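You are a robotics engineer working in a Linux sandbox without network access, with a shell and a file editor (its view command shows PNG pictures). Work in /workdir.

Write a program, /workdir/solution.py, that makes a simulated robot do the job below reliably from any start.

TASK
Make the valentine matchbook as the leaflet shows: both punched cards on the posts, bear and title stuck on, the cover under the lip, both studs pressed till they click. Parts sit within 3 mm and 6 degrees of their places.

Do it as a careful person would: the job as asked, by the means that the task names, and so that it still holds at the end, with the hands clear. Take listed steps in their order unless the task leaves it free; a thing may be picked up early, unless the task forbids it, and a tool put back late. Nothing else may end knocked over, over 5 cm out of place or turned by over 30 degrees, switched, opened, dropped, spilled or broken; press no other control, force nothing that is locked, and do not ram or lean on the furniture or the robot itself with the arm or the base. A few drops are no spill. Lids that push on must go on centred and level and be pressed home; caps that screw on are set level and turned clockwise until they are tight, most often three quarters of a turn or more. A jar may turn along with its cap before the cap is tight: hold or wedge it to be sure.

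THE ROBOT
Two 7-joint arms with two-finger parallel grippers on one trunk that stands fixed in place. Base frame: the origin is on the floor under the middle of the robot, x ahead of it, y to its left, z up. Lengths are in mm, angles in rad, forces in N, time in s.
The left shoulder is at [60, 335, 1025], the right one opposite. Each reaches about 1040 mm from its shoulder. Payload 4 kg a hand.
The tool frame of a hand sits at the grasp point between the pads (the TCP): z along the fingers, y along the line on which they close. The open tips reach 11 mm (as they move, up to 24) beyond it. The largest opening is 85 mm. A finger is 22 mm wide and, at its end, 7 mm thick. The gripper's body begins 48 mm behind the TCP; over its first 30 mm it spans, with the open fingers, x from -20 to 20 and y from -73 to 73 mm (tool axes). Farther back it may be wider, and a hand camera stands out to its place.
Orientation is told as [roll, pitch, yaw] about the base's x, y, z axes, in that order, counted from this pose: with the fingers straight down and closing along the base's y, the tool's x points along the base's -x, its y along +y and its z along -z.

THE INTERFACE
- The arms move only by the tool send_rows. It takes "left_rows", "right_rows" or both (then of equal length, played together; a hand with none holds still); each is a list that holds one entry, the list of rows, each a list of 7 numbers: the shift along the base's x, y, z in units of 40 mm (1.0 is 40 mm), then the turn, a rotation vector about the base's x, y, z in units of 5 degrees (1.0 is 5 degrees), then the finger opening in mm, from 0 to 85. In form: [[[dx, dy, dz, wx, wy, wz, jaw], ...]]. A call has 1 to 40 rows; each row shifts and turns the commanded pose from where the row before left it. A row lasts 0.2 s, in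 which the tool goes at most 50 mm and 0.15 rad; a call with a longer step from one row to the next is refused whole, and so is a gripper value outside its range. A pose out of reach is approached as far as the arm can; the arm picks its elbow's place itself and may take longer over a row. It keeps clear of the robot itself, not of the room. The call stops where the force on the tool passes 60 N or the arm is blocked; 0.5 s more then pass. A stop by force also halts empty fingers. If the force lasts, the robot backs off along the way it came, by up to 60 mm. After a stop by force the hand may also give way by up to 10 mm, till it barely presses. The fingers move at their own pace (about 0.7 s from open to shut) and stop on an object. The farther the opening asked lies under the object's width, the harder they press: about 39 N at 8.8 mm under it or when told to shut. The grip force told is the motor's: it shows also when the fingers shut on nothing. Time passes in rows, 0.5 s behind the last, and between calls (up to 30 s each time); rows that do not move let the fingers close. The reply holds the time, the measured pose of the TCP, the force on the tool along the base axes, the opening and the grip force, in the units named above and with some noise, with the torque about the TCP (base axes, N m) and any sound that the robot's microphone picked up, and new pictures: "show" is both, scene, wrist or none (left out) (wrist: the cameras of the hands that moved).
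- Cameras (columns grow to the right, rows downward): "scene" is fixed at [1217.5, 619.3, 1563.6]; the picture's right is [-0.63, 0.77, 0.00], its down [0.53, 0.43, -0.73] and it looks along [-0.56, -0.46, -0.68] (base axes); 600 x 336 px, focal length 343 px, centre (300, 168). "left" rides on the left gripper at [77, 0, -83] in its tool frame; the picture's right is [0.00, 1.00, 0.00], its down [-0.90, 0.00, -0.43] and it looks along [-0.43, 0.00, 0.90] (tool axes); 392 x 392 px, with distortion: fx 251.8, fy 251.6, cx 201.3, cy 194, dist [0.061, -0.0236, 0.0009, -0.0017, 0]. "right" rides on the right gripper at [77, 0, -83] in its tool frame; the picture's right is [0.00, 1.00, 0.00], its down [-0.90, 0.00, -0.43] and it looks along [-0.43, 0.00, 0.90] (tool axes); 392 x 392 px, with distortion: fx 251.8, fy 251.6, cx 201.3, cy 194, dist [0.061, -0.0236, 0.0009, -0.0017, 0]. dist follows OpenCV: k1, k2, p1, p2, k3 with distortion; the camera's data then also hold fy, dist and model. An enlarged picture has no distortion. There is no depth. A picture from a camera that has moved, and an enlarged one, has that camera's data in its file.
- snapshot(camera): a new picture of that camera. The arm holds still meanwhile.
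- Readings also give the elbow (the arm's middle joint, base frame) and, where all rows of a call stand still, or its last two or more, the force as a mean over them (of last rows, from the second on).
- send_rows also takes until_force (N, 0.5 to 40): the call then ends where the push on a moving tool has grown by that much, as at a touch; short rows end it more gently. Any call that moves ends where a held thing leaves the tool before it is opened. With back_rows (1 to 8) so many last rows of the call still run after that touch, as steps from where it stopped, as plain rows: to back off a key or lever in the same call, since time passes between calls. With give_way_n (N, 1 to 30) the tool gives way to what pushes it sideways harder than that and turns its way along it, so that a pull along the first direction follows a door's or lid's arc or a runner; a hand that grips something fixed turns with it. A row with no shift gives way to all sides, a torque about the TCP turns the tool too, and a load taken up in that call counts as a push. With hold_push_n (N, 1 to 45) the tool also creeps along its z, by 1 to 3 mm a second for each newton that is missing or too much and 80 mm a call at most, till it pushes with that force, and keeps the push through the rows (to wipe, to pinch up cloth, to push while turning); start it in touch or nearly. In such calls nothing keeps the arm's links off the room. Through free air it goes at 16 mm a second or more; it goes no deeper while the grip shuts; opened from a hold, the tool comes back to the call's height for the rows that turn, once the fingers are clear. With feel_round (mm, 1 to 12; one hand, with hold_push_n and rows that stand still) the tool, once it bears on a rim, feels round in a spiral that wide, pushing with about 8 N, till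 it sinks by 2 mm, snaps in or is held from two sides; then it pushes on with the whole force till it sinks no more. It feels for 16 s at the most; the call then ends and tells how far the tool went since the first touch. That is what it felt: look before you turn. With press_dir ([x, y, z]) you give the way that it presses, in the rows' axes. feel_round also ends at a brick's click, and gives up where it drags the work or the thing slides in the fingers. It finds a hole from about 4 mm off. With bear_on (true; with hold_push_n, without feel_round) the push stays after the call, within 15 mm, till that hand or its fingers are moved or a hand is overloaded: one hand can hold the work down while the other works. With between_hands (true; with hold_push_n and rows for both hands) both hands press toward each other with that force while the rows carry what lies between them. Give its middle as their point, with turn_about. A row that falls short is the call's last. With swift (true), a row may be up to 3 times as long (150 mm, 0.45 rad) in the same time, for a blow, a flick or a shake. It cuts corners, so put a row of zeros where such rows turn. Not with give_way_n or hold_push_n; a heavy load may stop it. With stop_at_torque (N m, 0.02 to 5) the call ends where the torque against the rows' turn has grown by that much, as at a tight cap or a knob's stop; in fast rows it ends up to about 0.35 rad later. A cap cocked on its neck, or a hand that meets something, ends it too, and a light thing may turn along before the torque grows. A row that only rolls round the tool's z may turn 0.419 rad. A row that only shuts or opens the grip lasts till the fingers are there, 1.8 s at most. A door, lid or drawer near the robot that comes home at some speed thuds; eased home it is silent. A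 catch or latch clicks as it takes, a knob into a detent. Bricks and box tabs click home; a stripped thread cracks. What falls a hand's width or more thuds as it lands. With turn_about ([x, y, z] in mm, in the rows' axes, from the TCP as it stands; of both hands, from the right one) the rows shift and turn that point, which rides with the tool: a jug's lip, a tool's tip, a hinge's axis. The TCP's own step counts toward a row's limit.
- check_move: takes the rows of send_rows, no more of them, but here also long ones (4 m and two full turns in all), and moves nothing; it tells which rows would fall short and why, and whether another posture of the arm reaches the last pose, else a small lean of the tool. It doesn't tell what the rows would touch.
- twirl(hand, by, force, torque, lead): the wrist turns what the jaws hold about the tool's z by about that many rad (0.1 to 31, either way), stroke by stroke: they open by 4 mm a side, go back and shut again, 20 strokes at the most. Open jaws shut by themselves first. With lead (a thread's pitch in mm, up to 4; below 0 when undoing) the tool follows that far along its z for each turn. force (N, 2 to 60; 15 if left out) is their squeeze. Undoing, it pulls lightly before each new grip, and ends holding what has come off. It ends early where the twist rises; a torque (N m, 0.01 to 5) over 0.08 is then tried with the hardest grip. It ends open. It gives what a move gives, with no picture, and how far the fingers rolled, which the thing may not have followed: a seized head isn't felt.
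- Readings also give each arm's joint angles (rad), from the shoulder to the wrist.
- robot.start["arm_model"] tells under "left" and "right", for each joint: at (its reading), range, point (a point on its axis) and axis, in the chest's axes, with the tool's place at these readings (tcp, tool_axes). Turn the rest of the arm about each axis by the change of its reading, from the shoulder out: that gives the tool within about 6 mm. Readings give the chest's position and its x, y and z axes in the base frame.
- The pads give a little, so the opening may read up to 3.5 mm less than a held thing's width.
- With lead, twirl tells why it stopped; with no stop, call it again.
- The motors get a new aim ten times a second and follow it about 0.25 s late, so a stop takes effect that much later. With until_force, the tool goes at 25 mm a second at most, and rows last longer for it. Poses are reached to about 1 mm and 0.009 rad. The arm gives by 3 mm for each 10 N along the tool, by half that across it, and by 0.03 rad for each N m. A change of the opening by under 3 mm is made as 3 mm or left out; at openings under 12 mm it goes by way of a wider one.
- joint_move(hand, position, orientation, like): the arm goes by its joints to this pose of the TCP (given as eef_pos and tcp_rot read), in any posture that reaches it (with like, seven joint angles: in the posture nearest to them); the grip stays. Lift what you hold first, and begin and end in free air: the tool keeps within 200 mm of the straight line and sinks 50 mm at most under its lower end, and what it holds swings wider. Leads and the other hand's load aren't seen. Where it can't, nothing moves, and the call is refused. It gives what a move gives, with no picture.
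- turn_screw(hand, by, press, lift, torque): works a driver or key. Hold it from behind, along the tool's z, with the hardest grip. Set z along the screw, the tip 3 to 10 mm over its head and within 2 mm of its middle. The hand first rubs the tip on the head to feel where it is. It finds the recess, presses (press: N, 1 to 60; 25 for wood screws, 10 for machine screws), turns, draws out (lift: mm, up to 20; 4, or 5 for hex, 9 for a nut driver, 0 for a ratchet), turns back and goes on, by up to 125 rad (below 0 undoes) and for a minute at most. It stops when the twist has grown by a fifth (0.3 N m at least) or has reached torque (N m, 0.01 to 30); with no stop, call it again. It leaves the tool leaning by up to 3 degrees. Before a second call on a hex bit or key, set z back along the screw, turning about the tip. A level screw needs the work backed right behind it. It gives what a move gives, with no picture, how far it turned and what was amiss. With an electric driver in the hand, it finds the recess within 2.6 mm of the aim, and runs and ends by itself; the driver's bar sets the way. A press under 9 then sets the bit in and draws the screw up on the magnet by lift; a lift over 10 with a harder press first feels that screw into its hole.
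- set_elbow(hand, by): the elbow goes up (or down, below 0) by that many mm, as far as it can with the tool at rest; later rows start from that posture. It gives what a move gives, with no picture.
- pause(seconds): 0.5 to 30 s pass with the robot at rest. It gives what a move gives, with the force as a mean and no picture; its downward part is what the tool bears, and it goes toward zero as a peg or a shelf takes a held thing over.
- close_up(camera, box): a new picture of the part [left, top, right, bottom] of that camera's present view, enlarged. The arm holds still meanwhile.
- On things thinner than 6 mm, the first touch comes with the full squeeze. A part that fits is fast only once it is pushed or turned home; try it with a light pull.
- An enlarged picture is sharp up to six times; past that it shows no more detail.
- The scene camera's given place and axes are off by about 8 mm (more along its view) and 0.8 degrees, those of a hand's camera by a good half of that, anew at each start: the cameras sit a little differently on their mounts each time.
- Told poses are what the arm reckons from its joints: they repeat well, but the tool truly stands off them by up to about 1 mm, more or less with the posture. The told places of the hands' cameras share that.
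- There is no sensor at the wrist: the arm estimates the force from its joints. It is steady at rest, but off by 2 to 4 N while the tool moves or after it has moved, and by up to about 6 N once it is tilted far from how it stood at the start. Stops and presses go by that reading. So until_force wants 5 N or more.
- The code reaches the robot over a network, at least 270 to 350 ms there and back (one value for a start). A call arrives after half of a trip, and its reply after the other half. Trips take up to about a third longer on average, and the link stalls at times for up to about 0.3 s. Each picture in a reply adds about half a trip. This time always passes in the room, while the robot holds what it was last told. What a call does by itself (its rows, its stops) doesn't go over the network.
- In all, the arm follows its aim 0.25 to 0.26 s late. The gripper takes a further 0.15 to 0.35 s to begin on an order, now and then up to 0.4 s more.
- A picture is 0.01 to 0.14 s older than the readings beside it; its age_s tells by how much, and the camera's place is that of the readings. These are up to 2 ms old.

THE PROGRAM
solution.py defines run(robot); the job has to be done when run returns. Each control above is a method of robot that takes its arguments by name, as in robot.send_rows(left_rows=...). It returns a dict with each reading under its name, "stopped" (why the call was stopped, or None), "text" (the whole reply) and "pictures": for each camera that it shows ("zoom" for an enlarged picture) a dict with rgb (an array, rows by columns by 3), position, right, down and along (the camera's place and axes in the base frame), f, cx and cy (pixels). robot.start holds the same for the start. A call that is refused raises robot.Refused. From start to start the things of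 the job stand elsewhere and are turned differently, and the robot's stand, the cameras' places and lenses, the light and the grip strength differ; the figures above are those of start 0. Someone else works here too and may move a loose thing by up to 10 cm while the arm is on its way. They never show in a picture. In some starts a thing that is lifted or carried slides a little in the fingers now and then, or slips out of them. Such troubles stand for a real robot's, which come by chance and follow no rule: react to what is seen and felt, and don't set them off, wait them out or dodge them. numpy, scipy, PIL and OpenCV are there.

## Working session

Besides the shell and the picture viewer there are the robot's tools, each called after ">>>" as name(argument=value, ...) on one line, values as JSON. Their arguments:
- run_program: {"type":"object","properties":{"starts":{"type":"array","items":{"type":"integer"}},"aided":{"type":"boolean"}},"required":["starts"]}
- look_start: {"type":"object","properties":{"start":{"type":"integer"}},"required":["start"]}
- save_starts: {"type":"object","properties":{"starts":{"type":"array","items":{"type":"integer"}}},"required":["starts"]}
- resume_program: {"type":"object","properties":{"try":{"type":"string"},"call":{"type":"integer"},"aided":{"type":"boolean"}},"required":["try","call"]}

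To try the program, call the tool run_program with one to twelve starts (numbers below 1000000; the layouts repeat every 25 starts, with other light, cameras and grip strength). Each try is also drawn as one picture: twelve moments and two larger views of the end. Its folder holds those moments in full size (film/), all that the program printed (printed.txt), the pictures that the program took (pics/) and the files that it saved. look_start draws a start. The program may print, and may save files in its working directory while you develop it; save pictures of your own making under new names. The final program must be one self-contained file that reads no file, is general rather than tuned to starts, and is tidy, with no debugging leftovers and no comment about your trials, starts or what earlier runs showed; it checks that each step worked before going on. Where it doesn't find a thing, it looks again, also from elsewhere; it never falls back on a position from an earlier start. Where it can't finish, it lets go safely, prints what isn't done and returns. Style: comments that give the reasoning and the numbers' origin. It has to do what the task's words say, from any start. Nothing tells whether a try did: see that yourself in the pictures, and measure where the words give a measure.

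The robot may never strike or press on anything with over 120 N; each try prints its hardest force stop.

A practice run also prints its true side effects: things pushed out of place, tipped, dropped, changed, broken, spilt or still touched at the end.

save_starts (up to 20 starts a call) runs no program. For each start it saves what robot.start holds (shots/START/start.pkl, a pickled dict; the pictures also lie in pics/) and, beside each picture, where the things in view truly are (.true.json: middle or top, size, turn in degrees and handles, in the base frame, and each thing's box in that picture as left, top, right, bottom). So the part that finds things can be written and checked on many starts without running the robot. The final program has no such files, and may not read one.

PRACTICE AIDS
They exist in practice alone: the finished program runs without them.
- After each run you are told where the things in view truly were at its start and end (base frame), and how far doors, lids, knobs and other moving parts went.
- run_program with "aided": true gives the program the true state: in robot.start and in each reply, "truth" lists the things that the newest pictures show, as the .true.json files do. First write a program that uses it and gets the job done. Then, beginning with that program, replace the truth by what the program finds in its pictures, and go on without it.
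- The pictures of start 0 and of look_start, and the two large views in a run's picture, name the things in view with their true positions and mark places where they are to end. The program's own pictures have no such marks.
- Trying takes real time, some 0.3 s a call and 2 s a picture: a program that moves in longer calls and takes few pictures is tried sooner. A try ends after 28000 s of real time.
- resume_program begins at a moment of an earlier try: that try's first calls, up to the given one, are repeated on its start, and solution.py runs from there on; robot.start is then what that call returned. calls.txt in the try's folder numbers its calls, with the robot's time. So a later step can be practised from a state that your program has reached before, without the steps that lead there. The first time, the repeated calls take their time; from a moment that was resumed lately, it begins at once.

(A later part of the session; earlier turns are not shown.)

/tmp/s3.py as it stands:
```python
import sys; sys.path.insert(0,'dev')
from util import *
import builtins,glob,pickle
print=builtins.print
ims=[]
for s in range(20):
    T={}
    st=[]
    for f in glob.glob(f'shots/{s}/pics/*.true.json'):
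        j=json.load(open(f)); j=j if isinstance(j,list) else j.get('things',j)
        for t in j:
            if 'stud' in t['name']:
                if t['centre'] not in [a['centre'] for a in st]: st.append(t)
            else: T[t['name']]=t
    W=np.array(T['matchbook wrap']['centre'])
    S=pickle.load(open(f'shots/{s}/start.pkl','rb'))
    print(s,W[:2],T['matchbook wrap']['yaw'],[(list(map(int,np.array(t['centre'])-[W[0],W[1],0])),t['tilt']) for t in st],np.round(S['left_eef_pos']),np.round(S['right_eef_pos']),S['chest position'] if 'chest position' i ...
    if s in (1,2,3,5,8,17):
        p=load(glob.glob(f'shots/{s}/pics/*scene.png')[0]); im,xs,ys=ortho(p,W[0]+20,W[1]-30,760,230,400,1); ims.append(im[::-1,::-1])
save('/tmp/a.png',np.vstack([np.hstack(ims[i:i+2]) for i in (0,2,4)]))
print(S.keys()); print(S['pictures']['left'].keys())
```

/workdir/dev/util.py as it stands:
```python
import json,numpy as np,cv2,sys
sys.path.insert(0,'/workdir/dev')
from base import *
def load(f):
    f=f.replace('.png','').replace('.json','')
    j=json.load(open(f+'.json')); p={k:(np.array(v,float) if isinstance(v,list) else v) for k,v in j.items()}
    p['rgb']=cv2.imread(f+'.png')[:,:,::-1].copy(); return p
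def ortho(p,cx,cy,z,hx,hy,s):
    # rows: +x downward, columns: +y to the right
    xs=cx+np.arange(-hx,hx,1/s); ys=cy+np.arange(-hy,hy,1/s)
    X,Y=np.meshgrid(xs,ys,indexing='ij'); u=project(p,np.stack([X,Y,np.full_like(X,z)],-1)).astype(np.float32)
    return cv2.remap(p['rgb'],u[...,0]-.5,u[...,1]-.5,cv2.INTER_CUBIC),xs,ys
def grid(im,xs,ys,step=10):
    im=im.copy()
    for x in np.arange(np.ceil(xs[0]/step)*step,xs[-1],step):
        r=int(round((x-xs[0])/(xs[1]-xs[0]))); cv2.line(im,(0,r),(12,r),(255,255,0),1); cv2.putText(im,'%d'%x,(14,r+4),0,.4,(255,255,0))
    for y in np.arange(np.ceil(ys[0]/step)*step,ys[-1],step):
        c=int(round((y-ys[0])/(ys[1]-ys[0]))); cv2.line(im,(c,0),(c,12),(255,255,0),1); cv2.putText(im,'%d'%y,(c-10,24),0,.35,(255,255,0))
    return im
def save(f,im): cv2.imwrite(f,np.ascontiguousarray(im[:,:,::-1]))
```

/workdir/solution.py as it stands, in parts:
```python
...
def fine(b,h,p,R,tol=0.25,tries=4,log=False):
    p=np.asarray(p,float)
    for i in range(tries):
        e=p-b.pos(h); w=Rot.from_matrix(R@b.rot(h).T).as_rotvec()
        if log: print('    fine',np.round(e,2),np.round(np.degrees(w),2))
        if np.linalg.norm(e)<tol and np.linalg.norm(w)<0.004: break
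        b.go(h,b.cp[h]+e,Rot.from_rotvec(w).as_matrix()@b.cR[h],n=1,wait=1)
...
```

View /tmp/a.png

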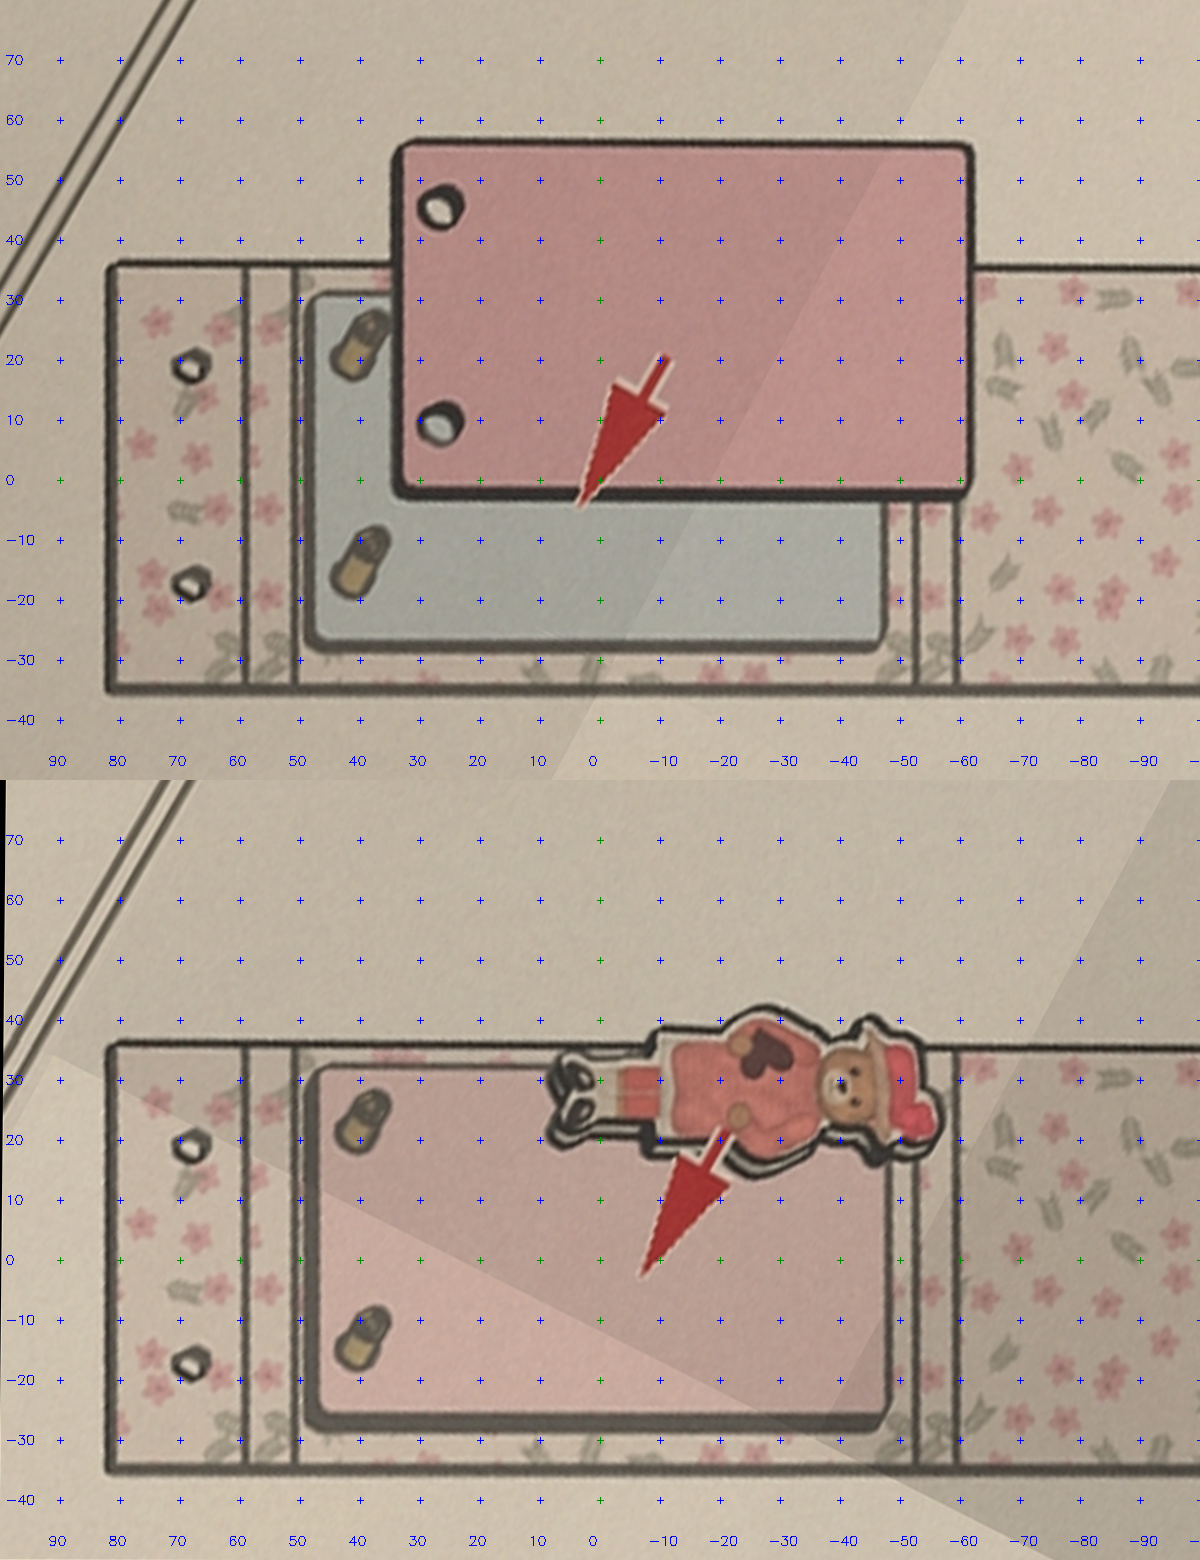

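```bash
cd /workdir; sed -i "s/W=np.array(T\['matchbook wrap'\]\['centre'\])/W=np.array(T['grey project board']['centre'])+[5,30,8]/; s/,T\['matchbook wrap'\]\['yaw'\]//" /tmp/s3.py; python3 /tmp/s3.py
```

```text
0 [640. -30.] [([-144, -301, 757], 90), ([103, -111, 758], 0)] [ 428.  167. 1106.] [ 401. -225. 1101.] [-0.1, 0.0, 1024.8]
1 [640. -30.] [([-52, 82, 766], 0), ([82, -26, 766], 0)] [ 552.  371. 1001.] [ 436. -145. 1071.] [0.0, -0.1, 1024.6]
2 [690. -30.] [([-119, -283, 758], 0), ([84, -116, 766], 0)] [ 435.  149. 1068.] [ 507. -196. 1038.] [-0.0, -0.0, 1024.9]
3 [690.  20.] [([-72, 40, 766], 0), ([58, -78, 766], 0)] [ 462.  285. 1048.] [ 531. -115. 1015.] [0.0, 0.1, 1024.8]
4 [690. -80.] [([83, -64, 766], 0), ([-103, -105, 766], 0)] [ 507.  195. 1016.] [ 407. -214. 1107.] [0.1, 0.2, 1025.0]
5 [640. -80.] [([-78, 0, 766], 0), ([-52, -136, 766], 0)] [ 510.  187. 1028.] [ 487. -242. 1069.] [-0.0, -0.1, 1024.6]Traceback (most recent call last):
  File "/tmp/s3.py", line 15, in <module>
    W=np.array(T['grey project board']['centre'])+[5,30,8]
               ~^^^^^^^^^^^^^^^^^^^^^^
KeyError: 'grey project board'
```

View /tmp/a.png

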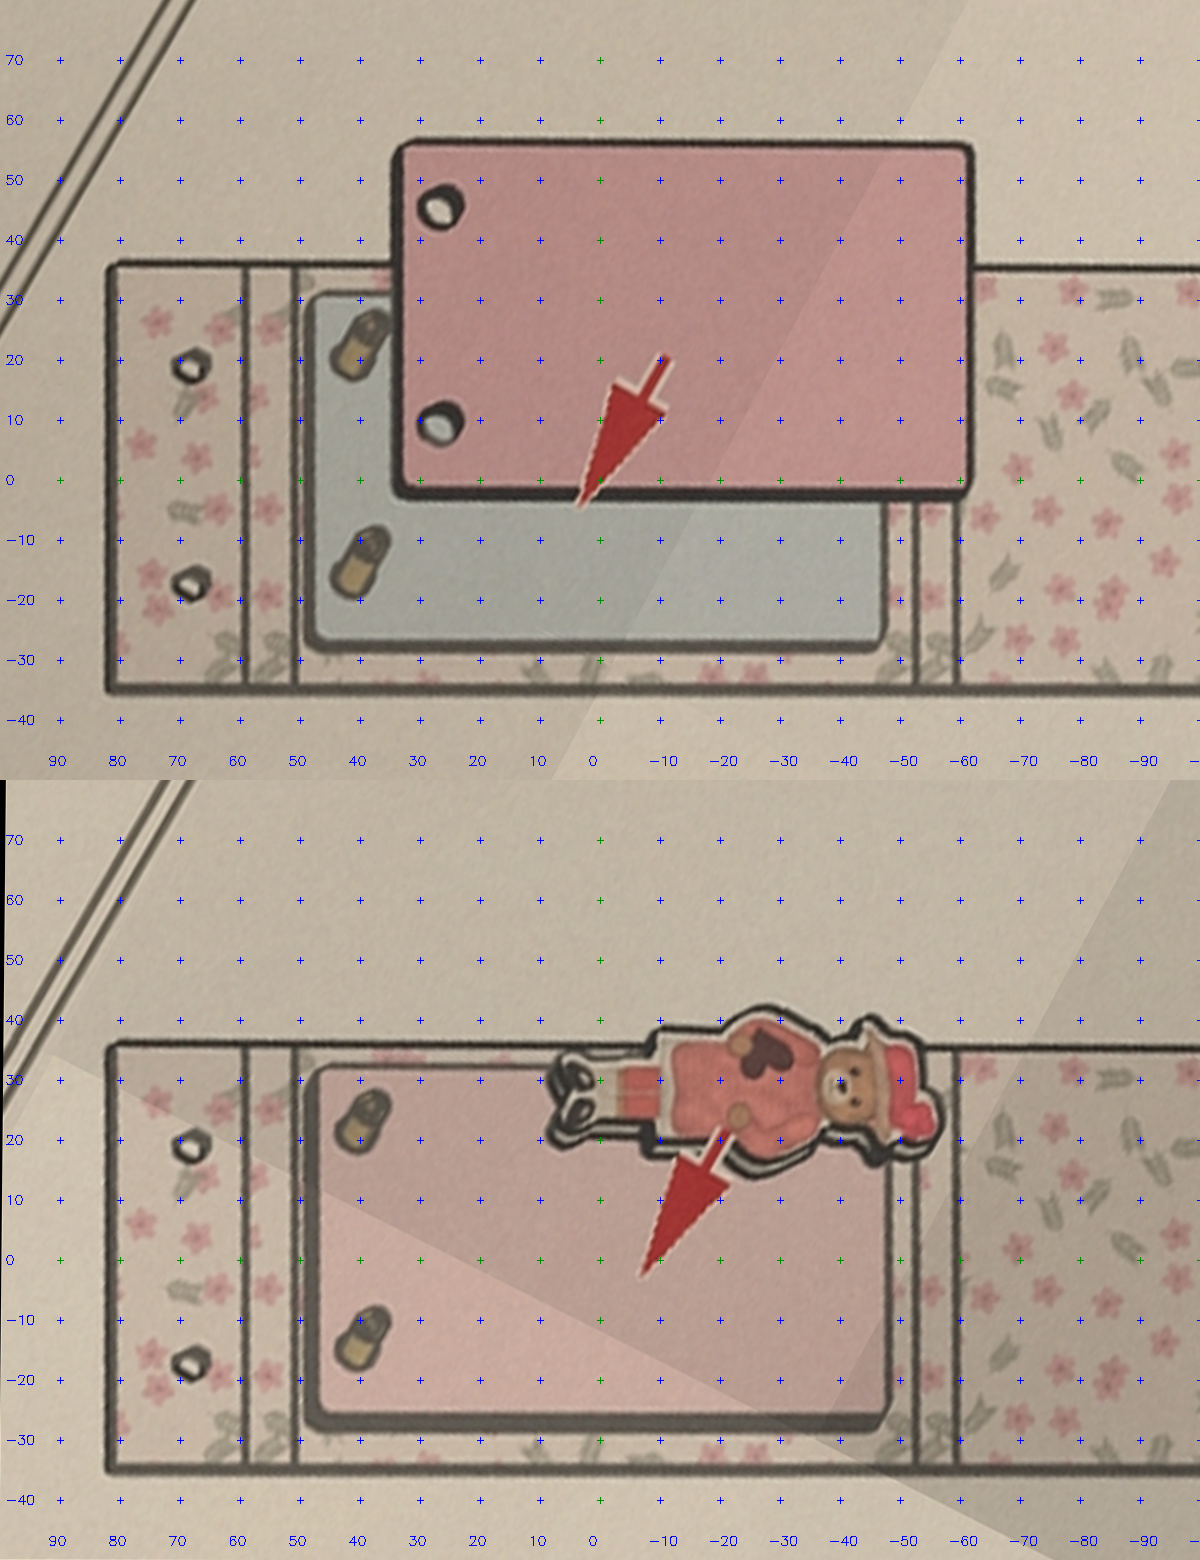

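```bash
cd /workdir; ls shots; ls shots/6 shots/6/pics; head -c 600 shots/6/pics/*scene.true.json; sed -i "s/^    W=np.array(T/    if 'grey project board' not in T: print(s,'missing',list(T)); continue\n    W=np.array(T/" /tmp/s3.py; python3 /tmp/s3.py
```

```text
0
1
10
11
12
13
14
15
16
17
18
19
2
3
4
5
6
7
8
9
shots/6:
pics
start.pkl

shots/6/pics:
000_left.json
000_left.png
000_left.true.json
000_right.json
000_right.png
000_right.true.json
000_scene.json
000_scene.png
000_scene.true.json
{"time_s": 0.0, "things": [{"name": "blue punched card", "centre": [725.0, 155.0, 771.0], "size": [58.0, 96.0, 1.0], "yaw": 178.0, "tilt": 0, "foot_top_z": [770.0, 771.0], "box": [273, 184, 310, 197]}, {"name": "pink punched card", "centre": [725.0, -275.0, 771.0], "size": [58.0, 96.0, 1.0], "yaw": -178.0, "tilt": 0, "foot_top_z": [770.0, 771.0], "box": [397, 227, 449, 248]}, {"name": "padded bear sticker", "centre": [630.0, 139.0, 771.0], "size": [26.0, 65.0, 2.0], "yaw": -180.0, "tilt": 0, "foot_top_z": [770.0, 772.0], "box": [259, 195, 277, 203]}, {"name": "padded title sticker", "centre": 0 [640. -30.] [([-144, -301, 757], 90), ([103, -111, 758], 0)] [ 428.  167. 1106.] [ 401. -225. 1101.] [-0.1, 0.0, 1024.8]
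1 [640. -30.] [([-52, 82, 766], 0), ([82, -26, 766], 0)] [ 552.  371. 1001.] [ 436. -145. 1071.] [0.0, -0.1, 1024.6]
2 [690. -30.] [([-119, -283, 758], 0), ([84, -116, 766], 0)] [ 435.  149. 1068.] [ 507. -196. 1038.] [-0.0, -0.0, 1024.9]
3 [690.  20.] [([-72, 40, 766], 0), ([58, -78, 766], 0)] [ 462.  285. 1048.] [ 531. -115. 1015.] [0.0, 0.1, 1024.8]
4 [690. -80.] [([83, -64, 766], 0), ([-103, -105, 766], 0)] [ 507.  195. 1016.] [ 407. -214. 1107.] [0.1, 0.2, 1025.0]
5 [640. -80.] [([-78, 0, 766], 0), ([-52, -136, 766], 0)] [ 510.  187. 1028.] [ 487. -242. 1069.] [-0.0, -0.1, 1024.6]
6 missing ['blue punched card', 'pink punched card', 'padded bear sticker', 'padded title sticker', 'matchbook leaflet', 'matchbook wrap lip', 'matchbook wrap foot fold']
7 [690. -80.] [([-122, 110, 758], 0), ([-81, -99, 766], 0)] [ 504.  202. 1005.] [ 512. -184. 1004.] [0.1, -0.1, 1024.8]
8 [640.  20.] [([110, 93, 758], 180), ([87, -246, 766], 0)] [ 457.  294. 1040.] [ 454.  -72. 1080.] [-0.1, -0.0, 1024.6]
9 [690. -30.] [([-115, -232, 758], 0), ([-114, 82, 758], 0)] [ 512.  181. 1017.] [ 429. -167. 1084.] [-0.0, 0.1, 1024.9]
10 [640. -30.] [([-97, 84, 766], 0), ([-27, 129, 766], 0)] [ 509.  366. 1003.] [ 528. -125. 1010.] [0.0, -0.0, 1024.6]
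11 [690. -80.] [([79, -60, 766], 0), ([-81, 15, 766], 0)] [ 488.  237. 1013.] [ 494. -226. 1056.] [0.1, 0.1, 1024.7]
12 [690. -30.] [([-56, 21, 766], 0), ([68, -60, 766], 0)] [ 424.  177. 1084.] [ 449. -103. 1074.] [0.1, 0.0, 1024.8]
13 [640. -30.] [([-82, 55, 766], 0), ([-65, -50, 766], 0)] [ 416.  195. 1089.] [ 438. -141. 1068.] [0.0, 0.0, 1025.0]
14 [ 690. -130.] [([107, -206, 758], 0), ([-70, 45, 766], 0)] [ 433.  154. 1080.] [ 470. -274. 1016.] [0.2, 0.2, 1024.7]
15 [640.  20.] [([-75, 62, 766], 0), ([23, -165, 766], 0)] [ 481.  394. 1005.] [ 447. -108. 1099.] [-0.1, 0.1, 1025.0]
16 [590. -30.] [([-28, -168, 766], 0), ([-114, -46, 758], 0)] [ 483.  249. 1039.] [ 501. -211. 1021.] [0.2, -0.0, 1025.0]
17 [640. -30.] [([-119, -143, 758], 0), ([-55, -160, 765], 90)] [ 485.  245. 1070.] [ 493. -229. 1023.] [0.0, -0.1, 1024.9]
18 [640.  20.] [([-61, 75, 766], 0), ([-104, -183, 766], 0)] [ 469.  275. 1024.] [ 450.  -95. 1053.] [0.1, 0.1, 1024.8]
19 [690.  70.] [([-19, -162, 766], 0), ([-58, -72, 766], 0)] [ 494.  309. 1091.] [ 529. -122. 1005.] [-0.1, 0.1, 1024.7]
dict_keys(['stopped', 'text', 'time_s', 'left_eef_pos', 'left_tcp_rot', 'left_ft_force', 'left_moment', 'left_grip_width', 'left_grasp_force', 'left_joint angles', 'left_elbow', 'right_eef_pos', 'right_tcp_rot', 'right_ft_force', 'right_moment', 'right_grip_width', 'right_grasp_force', 'right_joint angles', 'right_elbow', 'chest position', 'chest axes', 'pictures', 'arm_model'])
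dict_keys(['position', 'right', 'down', 'along', 'f', 'cx', 'cy', 'fy', 'dist', 'model', 'age_s', 'rgb'])
```

View /tmp/a.png

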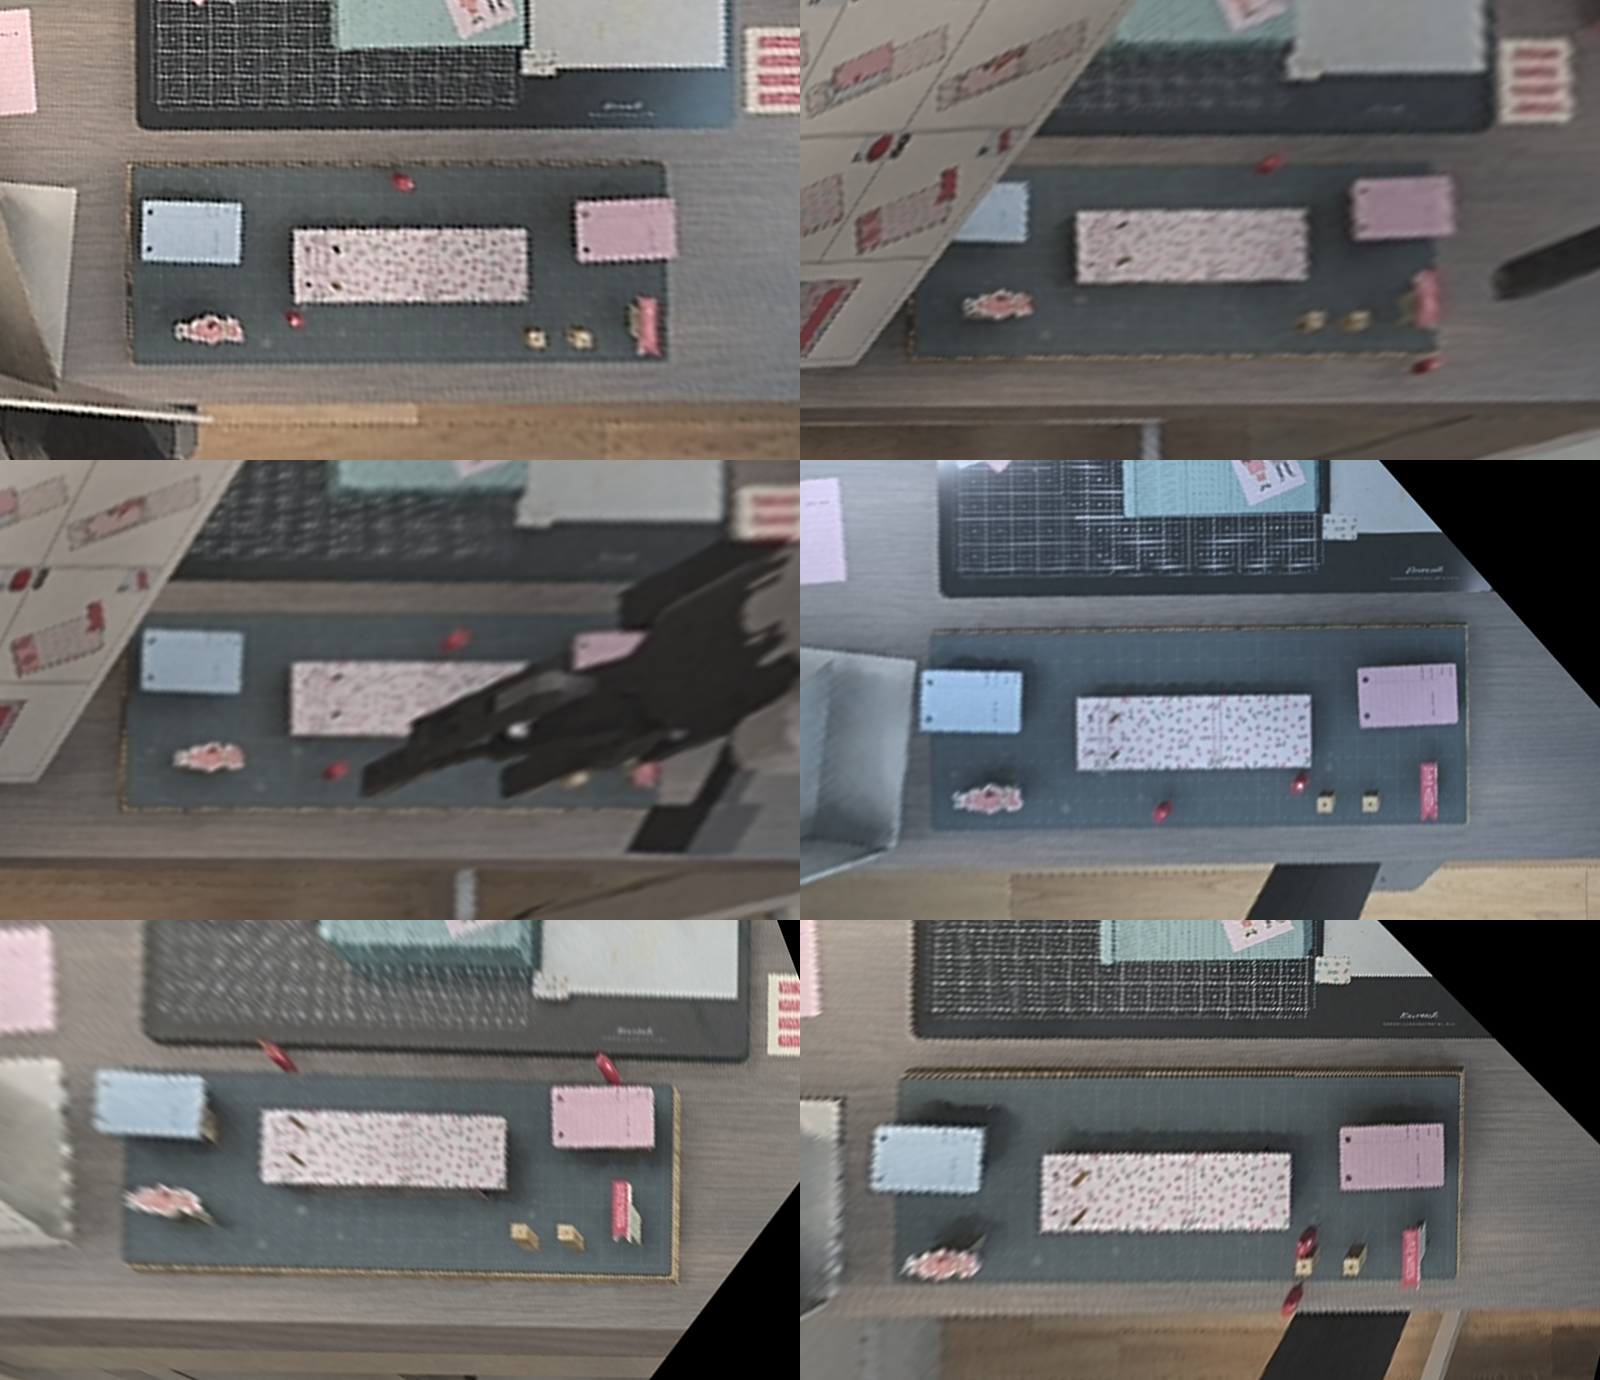

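```bash
mkdir -p /workdir/src; cd /workdir; cat > src/a_base.py <<'EOF'
"""Make the valentine matchbook: cards on the posts, bear, cover, lip, studs, title.

Lengths are in mm, angles in degrees, forces in N.  Places on the book are given in the book's frame:
origin in the middle of the back panel's upper face, y along the wrap toward the lip, z up.
The sizes of the parts were measured in enlarged pictures, their places on the book in the leaflet.
"""
import itertools

import cv2
import numpy as np
from scipy.ndimage import gaussian_filter1d, map_coordinates
from scipy.optimize import least_squares
from scipy.spatial.transform import Rotation

UP = np.array([0.0, 0.0, 1.0])
DOWN = np.diag([-1.0, 1.0, -1.0])           # tool axes at roll = pitch = yaw = 0
CAMERA = np.array([77.0, 0.0, -83.0])       # the hand camera's place in the tool frame
WRIST, REACH = 309.0, 722.0                 # arm model: wrist behind the TCP; shoulder to wrist is 731 at most
YAW_RANGE = {"left": (-35.0, 305.0), "right": (-305.0, 25.0)}   # what the last joint allows


class Failure(Exception):
    """A step could not be done; the text says what was seen or felt."""


# ---------------------------------------------------------------- geometry

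def vec(*values):
    return np.array(values, float)


def turn(rotvec):
    return Rotation.from_rotvec(np.radians(rotvec)).as_matrix()


def rotvec(matrix):
    return np.degrees(Rotation.from_matrix(matrix).as_rotvec())


def heading(angle):
    return vec(np.cos(np.radians(angle)), np.sin(np.radians(angle)), 0)


def bearing(direction):
    return np.degrees(np.arctan2(direction[1], direction[0]))


def orient(yaw, tilt=0.0, toward=0.0):
    """Tool axes for fingers pointing down at this yaw, the wrist then leant by tilt toward a bearing."""
    return turn(tilt * heading(toward + 90)) @ turn(yaw * UP) @ DOWN


def tip(opening):
    """How far the finger tips lie beyond the TCP: 11 mm open, 24.5 shut, on a 57.5 mm link."""
    return np.sqrt(57.5 ** 2 - (37 - (85.4 - opening) / 2) ** 2) - 33


class Frame:
    """A place with axes; calling it turns local coordinates into the base frame."""

    def __init__(self, origin, axes=np.eye(3)):
        self.origin, self.axes = np.array(origin, float), axes

    def __call__(self, *point):
        return self.origin + np.asarray(point[0] if len(point) == 1 else point, float) @ self.axes.T

    def local(self, points):
        return (np.asarray(points, float) - self.origin) @ self.axes

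    def moved(self, shift, spin=(0, 0, 0)):
        return Frame(self(shift), self.axes @ turn(spin))

    def seen_from(self, other):
        return Frame(other.local(self.origin), other.axes.T @ self.axes)

    def carried_by(self, other):
        return Frame(other(self.origin), other.axes @ self.axes)

    @property
    def yaw(self):
        return bearing(self.axes[:, 0])

    def level(self):
        return Frame(self.origin, turn(self.yaw * UP))


# ---------------------------------------------------------------- pictures

class Picture:
    """A picture whose camera pose is corrected by the calibration of the hand that took it."""

    def __init__(self, data, arm):
        self.data, self.arm = data, arm
        self.rgb = data["rgb"].astype(np.float32)
        axes = np.column_stack([data["right"], data["down"], data["along"]])
        self.told = Frame(data["position"], Rotation.from_matrix(axes).as_matrix())
        self.eye = self.mounted(arm.mount, arm.bias)

    def mounted(self, mount, bias):
        return Frame(self.told.origin + bias, self.told.axes).moved(mount[:3], mount[3:])

    def pixels(self, points):
        d, local = self.data, self.eye.local(points)
        depth = np.maximum(local[..., 2], 1.0)
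        x, y = np.clip(local[..., 0] / depth, -1.2, 1.2), np.clip(local[..., 1] / depth, -1.2, 1.2)
        k1, k2, p1, p2, k3 = d["dist"] if d.get("dist") is not None else np.zeros(5)
        r2 = x * x + y * y
        gain = 1 + r2 * (k1 + r2 * (k2 + r2 * k3))
        u = x * gain + 2 * p1 * x * y + p2 * (r2 + 2 * x * x)
        v = y * gain + p1 * (r2 + 2 * y * y) + 2 * p2 * x * y
        return np.stack([d["cx"] + d["f"] * u, d["cy"] + d.get("fy", d["f"]) * v], -1)

    def sample(self, image, points):
        """Values of a one-channel image at 3-D points; NaN outside the picture."""
        px = self.pixels(points) - 0.5
        return map_coordinates(image, [px[..., 1], px[..., 0]], order=1, cval=np.nan)

    def pixel_size(self, point):
        return np.linalg.norm(point - self.eye.origin) / self.data["f"]

    def red(self):
        """The mat is dark blue-green, so every part stands out from it in the red channel."""
        return self.rgb[..., 0]


def plane_grid(frame, half_x, half_y, step):
    x, y = np.meshgrid(np.arange(-half_x, half_x + step / 2, step),
                       np.arange(-half_y, half_y + step / 2, step), indexing="ij")
    return frame(np.stack([x, y, 0 * x], -1))


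class Outline:
    """Points along a flat part's edge, on its upper face, with their outward normals."""

    def __init__(self, corners, thickness, holes=(), spacing=2.0, margin=2.0):
        corners = np.array([(x, y, 0.0) for x, y in corners])
        points, normals = [], []
        for a, b in zip(corners, np.roll(corners, -1, 0)):
            length = np.linalg.norm(b - a)
            inset = min(margin, length / 3)
            for s in np.linspace(inset, length - inset, max(1, int(length / spacing))):
                points.append(a + (b - a) * s / length)
                normals.append(np.cross(b - a, UP) / length)
        for (x, y, radius), angle in itertools.product(holes, range(0, 360, 20)):
            points.append(vec(x, y, 0) + radius * heading(angle))
            normals.append(-heading(angle))
        self.corners, self.thickness = corners, thickness
        self.points, self.normals = np.array(points), np.array(normals)


def box(x0, x1, y0, y1):
    return [(x0, y0), (x1, y0), (x1, y1), (x0, y1)]


def trace(picture, image, frame, outline, reach):
    """Look up to `reach` across the outline for the step from bright inside to dark outside.

    Gives which points found one, the rays to it in the camera's axes, and each one's uncertainty.
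    """
    pixel = picture.pixel_size(frame.origin)
    blur = max(reach / 8, pixel)
    s = np.arange(-reach - 2 * blur, reach + 2 * blur, blur / 2)
    lines = outline.points[:, None] + s[:, None] * outline.normals[:, None]
    profile = picture.sample(image, frame(lines))
    seen = np.isfinite(profile).all(1)
    fall = -gaussian_filter1d(np.nan_to_num(profile), 2, axis=1, order=1, mode="nearest")
    rows, peak = np.arange(len(fall)), fall[:, 3:-3].argmax(1) + 3
    before, top, after = (fall[rows, peak + k] for k in (-1, 0, 1))
    seen &= (top >= before) & (top >= after) & (top > 0)
    if seen.any():
        seen &= top > 0.3 * np.percentile(top[seen], 75)
    offset = s[peak] + blur / 4 * (before - after) / np.minimum(before - 2 * top + after, -1e-6)
    found = outline.points + offset[:, None] * outline.normals
    # An edge that faces the camera shows its cut side too, which may pass for part or for ground.
    view = frame.local(picture.eye.origin) - outline.points
    side = outline.thickness * np.maximum((view * outline.normals).sum(1) / view[:, 2], 0)
    found -= 0.5 * side[:, None] * outline.normals
    return seen, picture.eye.local(frame(found[seen])), (max(reach / 8, 0.5 * pixel, 0.1) + side)[seen]


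def misfit(eye, frame, outline, seen, rays, sigma):
    """By how many sigmas the traced rays miss the outline when the part lies at `frame`."""
    eye = eye.seen_from(frame)
    rays = rays @ eye.axes.T
    hits = eye.origin - rays * (eye.origin[2] / rays[:, 2:])
    return ((hits - outline.points[seen]) * outline.normals[seen]).sum(1) / sigma


def tamed(residuals):
    """Cauchy weighting, so that edges of fingers, shadows or print do not pull a fit."""
    return np.sign(residuals) * np.sqrt(np.log1p(residuals ** 2))


FLAT = vec(20, 20, 0.01, 0.01, 0.01, 20)    # how free each of x, y, z and the three turns is in a fit


def fit(picture, image, frame, outline, reach=8.0, freedom=FLAT):
    """Draw an outline onto a part's edges, coarse to fine. Gives its frame and the points that agree."""
    change, agree = np.zeros(6), np.zeros(len(outline.points), bool)
    finest = max(1.2, 3 * picture.pixel_size(frame.origin))
    for r in np.geomspace(max(reach, finest), finest, 4):
        edges = trace(picture, image, frame.moved(change[:3], change[3:]), outline, r)
        if edges[0].sum() < 8:
            return frame, agree

        def errors(c):
            return misfit(picture.eye, frame.moved(c[:3], c[3:]), outline, *edges)

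        change = least_squares(lambda c: np.r_[tamed(errors(c)), c / freedom], change,
                               x_scale=np.minimum(freedom, 1), method="lm").x
    agree[np.flatnonzero(edges[0])[np.abs(errors(change)) < 2.5]] = True
    return frame.moved(change[:3], change[3:]), agree


# ---------------------------------------------------------------- arms

class Arm:
    """One arm, worked in base coordinates that are corrected by its own small `bias`."""

    def __init__(self, robot, side, shared):
        self.robot, self.side, self.shared = robot, side, shared
        self.shoulder = vec(60, 335 if side == "left" else -335, 1025)
        self.lens = robot.start["pictures"][side]
        self.mount, self.bias = np.zeros(6), np.zeros(3)
        self.jaw = 85.0
        self.aim = self.tool

    def reading(self, name):
        return self.shared["reply"][f"{self.side}_{name}"]

    @property
    def tool(self):
        return Frame(self.reading("eef_pos") + self.bias,
                     Rotation.from_euler("xyz", self.reading("tcp_rot")).as_matrix() @ DOWN)

    @property
    def support(self):
        """The upward force on the tool."""
        return self.reading("ft_force")[2]

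    def lean_and_yaw(self, axes):
        """Split an orientation into a lean and a yaw within the wrist's range, so turns go the right way round."""
        back = -axes[:, 2]
        lean = np.degrees(np.arccos(np.clip(back[2], -1, 1))) * heading(bearing(back) + 90)
        yaw = bearing((turn(-lean) @ axes @ DOWN)[:, 0])
        middle = np.mean(YAW_RANGE[self.side])
        return np.r_[lean[:2], middle + (yaw - middle + 180) % 360 - 180]

    def reaches(self, pose):
        low, high = YAW_RANGE[self.side]
        return (np.linalg.norm(pose(0, 0, -WRIST) - self.shoulder) < REACH
                and low <= self.lean_and_yaw(pose.axes)[2] <= high)

    def rows_to(self, pose, speed):
        """Rows of `speed` mm and at most 7.5 degrees from the present aim to a pose."""
        start, a, b = self.aim.origin, self.lean_and_yaw(self.aim.axes), self.lean_and_yaw(pose.axes)
        count = int(max(np.linalg.norm(pose.origin - start) / speed, np.linalg.norm(b - a) / 7.5)) + 1
        rows = []
        for part in np.linspace(0, 1, count + 1)[1:]:
            angles = a + (b - a) * part
            step = Frame(start + (pose.origin - start) * part, turn(vec(*angles[:2], 0)) @ orient(angles[2]))
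            rows.append([*(step.origin - self.aim.origin) / 40, *rotvec(step.axes @ self.aim.axes.T) / 5, self.jaw])
            self.aim = step
        return rows

    def send(self, rows, rest=1):
        rows = np.array(rows + [[0] * 6 + [self.jaw]] * rest, float).tolist()
        for first in range(0, len(rows), 40):
            reply = self.robot.send_rows(**{f"{self.side}_rows": [rows[first:first + 40]]})
            self.shared["reply"] = reply
            self.shared["snaps"] += "heard: snap" in reply["text"]
            if reply["stopped"]:
                self.aim = self.tool
                return reply["stopped"]
        return None

    def follow(self, *poses, speed=35.0, rest=1):
        """Go on from the commanded pose, as is right while touching something."""
        return self.send([row for pose in poses for row in self.rows_to(pose, speed)], rest)

    def shift(self, by, speed=10.0, rest=1):
        return self.follow(Frame(self.aim.origin + by, self.aim.axes), speed=speed, rest=rest)

    def go(self, *poses, speed=35.0, jaw=None):
        """Go through free air, from the measured pose so that errors do not add up."""
        self.aim = self.tool
        self.jaw = self.jaw if jaw is None else jaw
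        return self.follow(*poses, speed=speed)

    def settle(self, pose, within=0.45):
        """Correct what is left of a move; joint friction scatters each one by about 0.3 mm."""
        for _ in range(4):
            if (np.linalg.norm(self.tool.origin - pose.origin) < within
                    and np.linalg.norm(rotvec(self.tool.axes @ pose.axes.T)) < 0.4):
                return
            self.go(pose, speed=3)
        if np.linalg.norm(self.tool.origin - pose.origin) > 3:
            raise Failure(f"the {self.side} hand does not get to {np.round(pose.origin)}")

    def grip(self, opening):
        self.jaw = opening
        self.send([], rest=5)
        return self.reading("grip_width")

    def press(self, force, point=None, step=2.0, depth=40.0):
        """Sink until the tool bears `force` more than now. Says whether it does.

        A force stop would make the other hand give way too, so this goes by steps. The arm yields
        aslant under load and would drag the loose wrap; each step takes that drift back.
        """
        base, start = self.support, self.tool.origin
        for _ in range(int(depth / step)):
            load = self.support - base
            if load >= force:
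                return True
            drift = (start - self.tool.origin) * vec(1, 1, 0)
            self.shift(0.6 * drift - UP * step, speed=1.0, rest=2)
        return self.support - base >= force

    def snapshot(self):
        return Picture(self.robot.snapshot(camera=self.side)["pictures"][self.side], self)

    def zoom(self, points, margin=10.0):
        """An enlarged picture that holds these points with a margin in mm around them."""
        tool = self.tool
        axes = tool.axes @ np.column_stack([(0, 1, 0), (-0.902, 0, -0.431), (-0.431, 0, 0.902)])
        view = Picture(dict(self.lens, position=tool(CAMERA) - self.bias,
                            right=axes[:, 0], down=axes[:, 1], along=axes[:, 2]), self)
        points, size = np.atleast_2d(points), view.rgb.shape[0]
        px = np.clip(view.pixels(points), 0, size)
        half = np.ptp(px, axis=0).max() / 2 + margin / view.pixel_size(points.mean(0))
        half = int(np.clip(half, size / 12 + 1, size / 2))
        u, v = np.clip((px.min(0) + px.max(0)) / 2, half, size - half).astype(int).tolist()
        reply = self.robot.close_up(camera=self.side, box=[u - half, v - half, u + half, v + half])
        return Picture(reply["pictures"]["zoom"], self)

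    def viewpoint(self, target, yaw, distance, tilt=0.0, toward=None, aside=10.0):
        """A pose with the target `distance` from the camera and `aside` degrees off the fingers' direction.

        The wrist leans toward the shoulder, or as asked, by as much more as the reach needs.
        """
        toward = bearing(self.shoulder - target) if toward is None else toward
        sight = turn(vec(0, -aside, 0)) @ UP
        for more in range(0, 45, 3):
            axes = orient(yaw, tilt + more, toward)
            pose = Frame(target - axes @ (distance * sight + CAMERA), axes)
            if self.reaches(pose):
                return pose
        raise Failure(f"the {self.side} hand cannot look at {np.round(target)}")
EOF
cat > src/b_job.py <<'EOF'


# ---------------------------------------------------------------- the kit

WRAP_Z = 769.0                              # first guess of the wrap's height; each hand then feels it
MAT, TABLE = -11.0, -19.0                   # below the wrap's upper face
WRAP = Outline(box(-35, 35, -147, 82), 1.0, spacing=3)
BOARD = box(-105, 95, -300, 240)
CARD = Outline(box(-29, 29, -48, 48), 1.2, holes=[(-18, 41, 3), (18, 41, 3)])
CARD_BEDS = {"blue": (35, 185), "pink": (35, -245)}


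def paint(corners, half_x, half_y, step, yaw):
    """A polygon as a mask on a plane_grid, turned by yaw."""
    corners = np.array([c[:2] for c in corners], float) @ turn(yaw * UP)[:2, :2].T
    mask = np.zeros((int(2 * half_x / step + 1.5), int(2 * half_y / step + 1.5)), np.uint8)
    cv2.fillPoly(mask, [np.round(((corners + (half_x, half_y)) / step)[:, ::-1] * 16).astype(np.int32)], 1, shift=4)
    return mask


def search(picture, image, around, half, corners, yaws, step=2.0, rim=10.0):
    """Where on a level plane a bright shape with a dark rim fits best. Gives its frame and the correlation."""
    size = np.ceil((np.linalg.norm(np.array(corners)[:, :2], axis=1).max() + rim) / step) * step
    grid = plane_grid(around, half[0] + size, half[1] + size, step)
    flat = picture.sample(cv2.GaussianBlur(image, (0, 0), max(0.5, 0.4 * step / picture.pixel_size(around.origin))), grid)
    flat = np.nan_to_num(flat, nan=np.nanmedian(image)).astype(np.float32)
    best = (-1.0, around)
    for yaw in yaws:
        shape = paint(corners, size, size, step, yaw)
        near = cv2.dilate(shape, cv2.getStructuringElement(cv2.MORPH_ELLIPSE, (int(2 * rim / step) + 1,) * 2))
        score = cv2.matchTemplate(flat, shape.astype(np.float32), cv2.TM_CCOEFF_NORMED, mask=near.astype(np.float32))
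        score = np.nan_to_num(score, nan=0, posinf=0, neginf=0)
        i, j = np.unravel_index(score.argmax(), score.shape)
        if score[i, j] > best[0]:
            n = len(shape) // 2
            best = (float(score[i, j]), Frame(grid[i + n, j + n], around.axes @ turn(yaw * UP)))
    return best[1], best[0]


class Job:
    def __init__(self, robot):
        shared = {"reply": robot.start, "snaps": 0}
        self.left, self.right = Arm(robot, "left", shared), Arm(robot, "right", shared)
        self.shared = shared
        self.book = self.board = None

    # ------------------------------------------------------------ finding the work

    def rest(self, arm, jaw=None):
        """Draw a hand back beside the board. The left one goes round the leaflet's stand."""
        side = 1 if arm is self.left else -1
        here, path = arm.tool, []
        if here.origin[2] < self.board.origin[2] + 70:
            path.append(Frame(vec(*here.origin[:2], self.board.origin[2] + 70), here.axes))
        if arm is self.left and self.board.local(here.origin)[1] < 260:
            path.append(self.gate())
        home = Frame(vec(380, self.board.origin[1] + side * 350, 1060), orient(side * 60))
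        arm.go(*path, home, jaw=jaw)

    def gate(self):
        """The left hand's way in and out: before the stand, which begins 260 mm from the book."""
        return Frame(self.board(-150, 130, 220), orient(70))

    def travel(self, arm, *poses, jaw=None):
        if arm is self.left and self.board.local(arm.tool.origin)[1] > 260:
            poses = (self.gate(),) + poses
        arm.go(*poses, jaw=jaw)

    def find_wrap(self):
        """Find the long bright wrap on the dark board, from high above, with one hand after the other."""
        self.left.go(Frame((380, 280, 1100), orient(0)))
        for y in (-60, -200, 60):
            self.right.go(Frame((500, y, 1090), orient(0, 15, 180)))
            picture = self.right.snapshot()
            frame, score = search(picture, picture.red(), Frame((640, y, WRAP_Z)), (160, 220),
                                  WRAP.corners, range(-24, 25, 3), step=3, rim=18)
            frame, agree = fit(picture, picture.red(), frame, WRAP)
            log("wrap coarse", frame, score, agree.mean())
            if score > 0.7 and agree.mean() > 0.6:
                self.book = self.board = frame
                return
        raise Failure("the wrap is not to be seen on the table")

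    def calibrate(self, arm, views):
        """Find how the camera sits on its mount, from views of the wrap at several yaws and leans."""
        shots = []
        for yaw, distance, tilt, toward in views:
            self.travel(arm, arm.viewpoint(self.book(0, -30, 0), yaw, distance, tilt, toward, aside=18), jaw=85)
            picture = arm.zoom(self.book(WRAP.corners), margin=18)
            frame, agree = fit(picture, picture.red(), self.book, WRAP, 14, vec(20, 20, 5, 0.5, 0.5, 5))
            log("view", arm.side, yaw, frame, agree.mean(), rotvec(frame.axes))
            if agree.mean() > 0.45:
                shots.append((picture, trace(picture, picture.red(), frame, WRAP, 2.0)))
        if len(shots) < 3:
            raise Failure(f"the {arm.side} camera does not show the wrap well enough")
        return shots

    def solve_mount(self, shots, height=None):
        # Unknowns: the mount (3 mm, 0.3 degrees), the wrap, and the arm's own error in each view (0.4 mm, 0.05 degrees).
        spread = np.r_[[3] * 3, [0.3] * 3, 20, 20, 20 if height is None else 0.1, 5,
                       ([0.4] * 3 + [0.05] * 3) * len(shots)]
        start = Frame(vec(*self.book.origin[:2], self.book.origin[2] if height is None else height), self.book.axes)

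        def wrap(c):
            return start.moved(c[6:9], c[9] * UP)

        def errors(c):
            return np.concatenate([misfit(p.mounted(c[:6] + own, 0), wrap(c), WRAP, *edges)
                                   for (p, edges), own in zip(shots, c[10:].reshape(-1, 6))])

        c = np.zeros(len(spread))
        for weigh in (lambda r: r / 3, tamed):
            c = least_squares(lambda c: np.r_[weigh(errors(c)), c / spread], c, x_scale=spread, method="lm").x
        log("mount", c[:6], wrap(c), "own", np.abs(c[10:].reshape(-1, 6)).max(0), "rms", np.median(np.abs(errors(c))))
        return c[:6], wrap(c)
EOF
cat > dev/dbg.py <<'EOF'


def _fmt(v):
    if isinstance(v, Frame): return f"<{np.round(v.origin,2).tolist()} y{v.yaw:.2f} t{np.degrees(np.arccos(min(1,abs(v.axes[2,2])))):.1f}>"
    if isinstance(v, np.ndarray): return str(np.round(v,2).tolist())
    if isinstance(v, (float,np.floating)): return f"{v:.2f}"
    return str(v)
_T=[None]
def log(*a):
    t=_T[0]['reply']['time_s'] if _T[0] else ''
    with open('log.txt','a') as f: f.write(f"{t} "+' '.join(_fmt(v) for v in a)+'\n')
def truth(robot,*names,r=None,cam='scene'):
    r=r or robot.snapshot(camera=cam); out=[]
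    for t in r.get('truth',[]):
        if any(n in t['name'] for n in names):
            nm=t['name'].replace('matchbook ','').replace('padded ','').replace('punched ','')
            out.append(f"{nm}:{t['now']}" if 'now' in t else f"{nm}:{[int(v) for v in t['centre']]} y{t['yaw']} t{t['tilt']}")
    log('   TRUE',' | '.join(sorted(out)))
EOF
cat > dev/e1.py <<'EOF'
def run(robot):
    j=Job(robot); _T[0]=j.shared
    j.find_wrap()
    truth(robot,'wrap',r=robot.start)
    for arm,views in ((j.right,[(0,300,0,180),(-90,230,25,-90),(-180,240,25,180),(-270,260,10,-90)]),(j.left,[(0,300,0,180),(90,240,10,135),(180,240,25,180),(270,260,10,135)])):
        shots=j.calibrate(arm,views)
        m,w=j.solve_mount(shots); m2,w2=j.solve_mount(shots,769.0)
        R=orient(-90,30,-90) if arm is j.right else orient(135,50,135)
        c=vec(-11,0,tip(0))
        arm.go(Frame(w(0,0,40)-R@c,R),jaw=0); P=Frame(w2(0,0,3)-R@c,R); arm.go(P,speed=10); arm.settle(P)
        for i in range(5):
            arm.shift(-2*UP,speed=1,rest=2); log('touch',arm.tool(c),arm.aim(c),arm.reading('ft_force'))
        arm.shift(40*UP)
        arm.mount=m2
        for tgt in ([(35,-245),(-60,-265),(-75,-182)] if arm is j.right else [(35,185),(-60,168)]):
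            p=w2(*tgt,2); arm.go(arm.viewpoint(p,-90 if arm is j.right else 90,190),jaw=85); arm.zoom(p,60 if tgt[0]>0 else 42)
        p=w2(0,-150 if arm is j.right else 80,-8); arm.go(arm.viewpoint(p,0,350,aside=8)); arm.snapshot()
        j.rest(arm)
EOF
cat > dev/build.sh <<'EOF'
#!/bin/bash
cd /workdir; cat src/*.py dev/dbg.py ${1:-dev/e1.py} > solution.py; python3 -m py_compile solution.py && python3 -m pyflakes solution.py 2>/dev/null; true
EOF
chmod +x dev/build.sh; dev/build.sh
```

```text
(no output)
```

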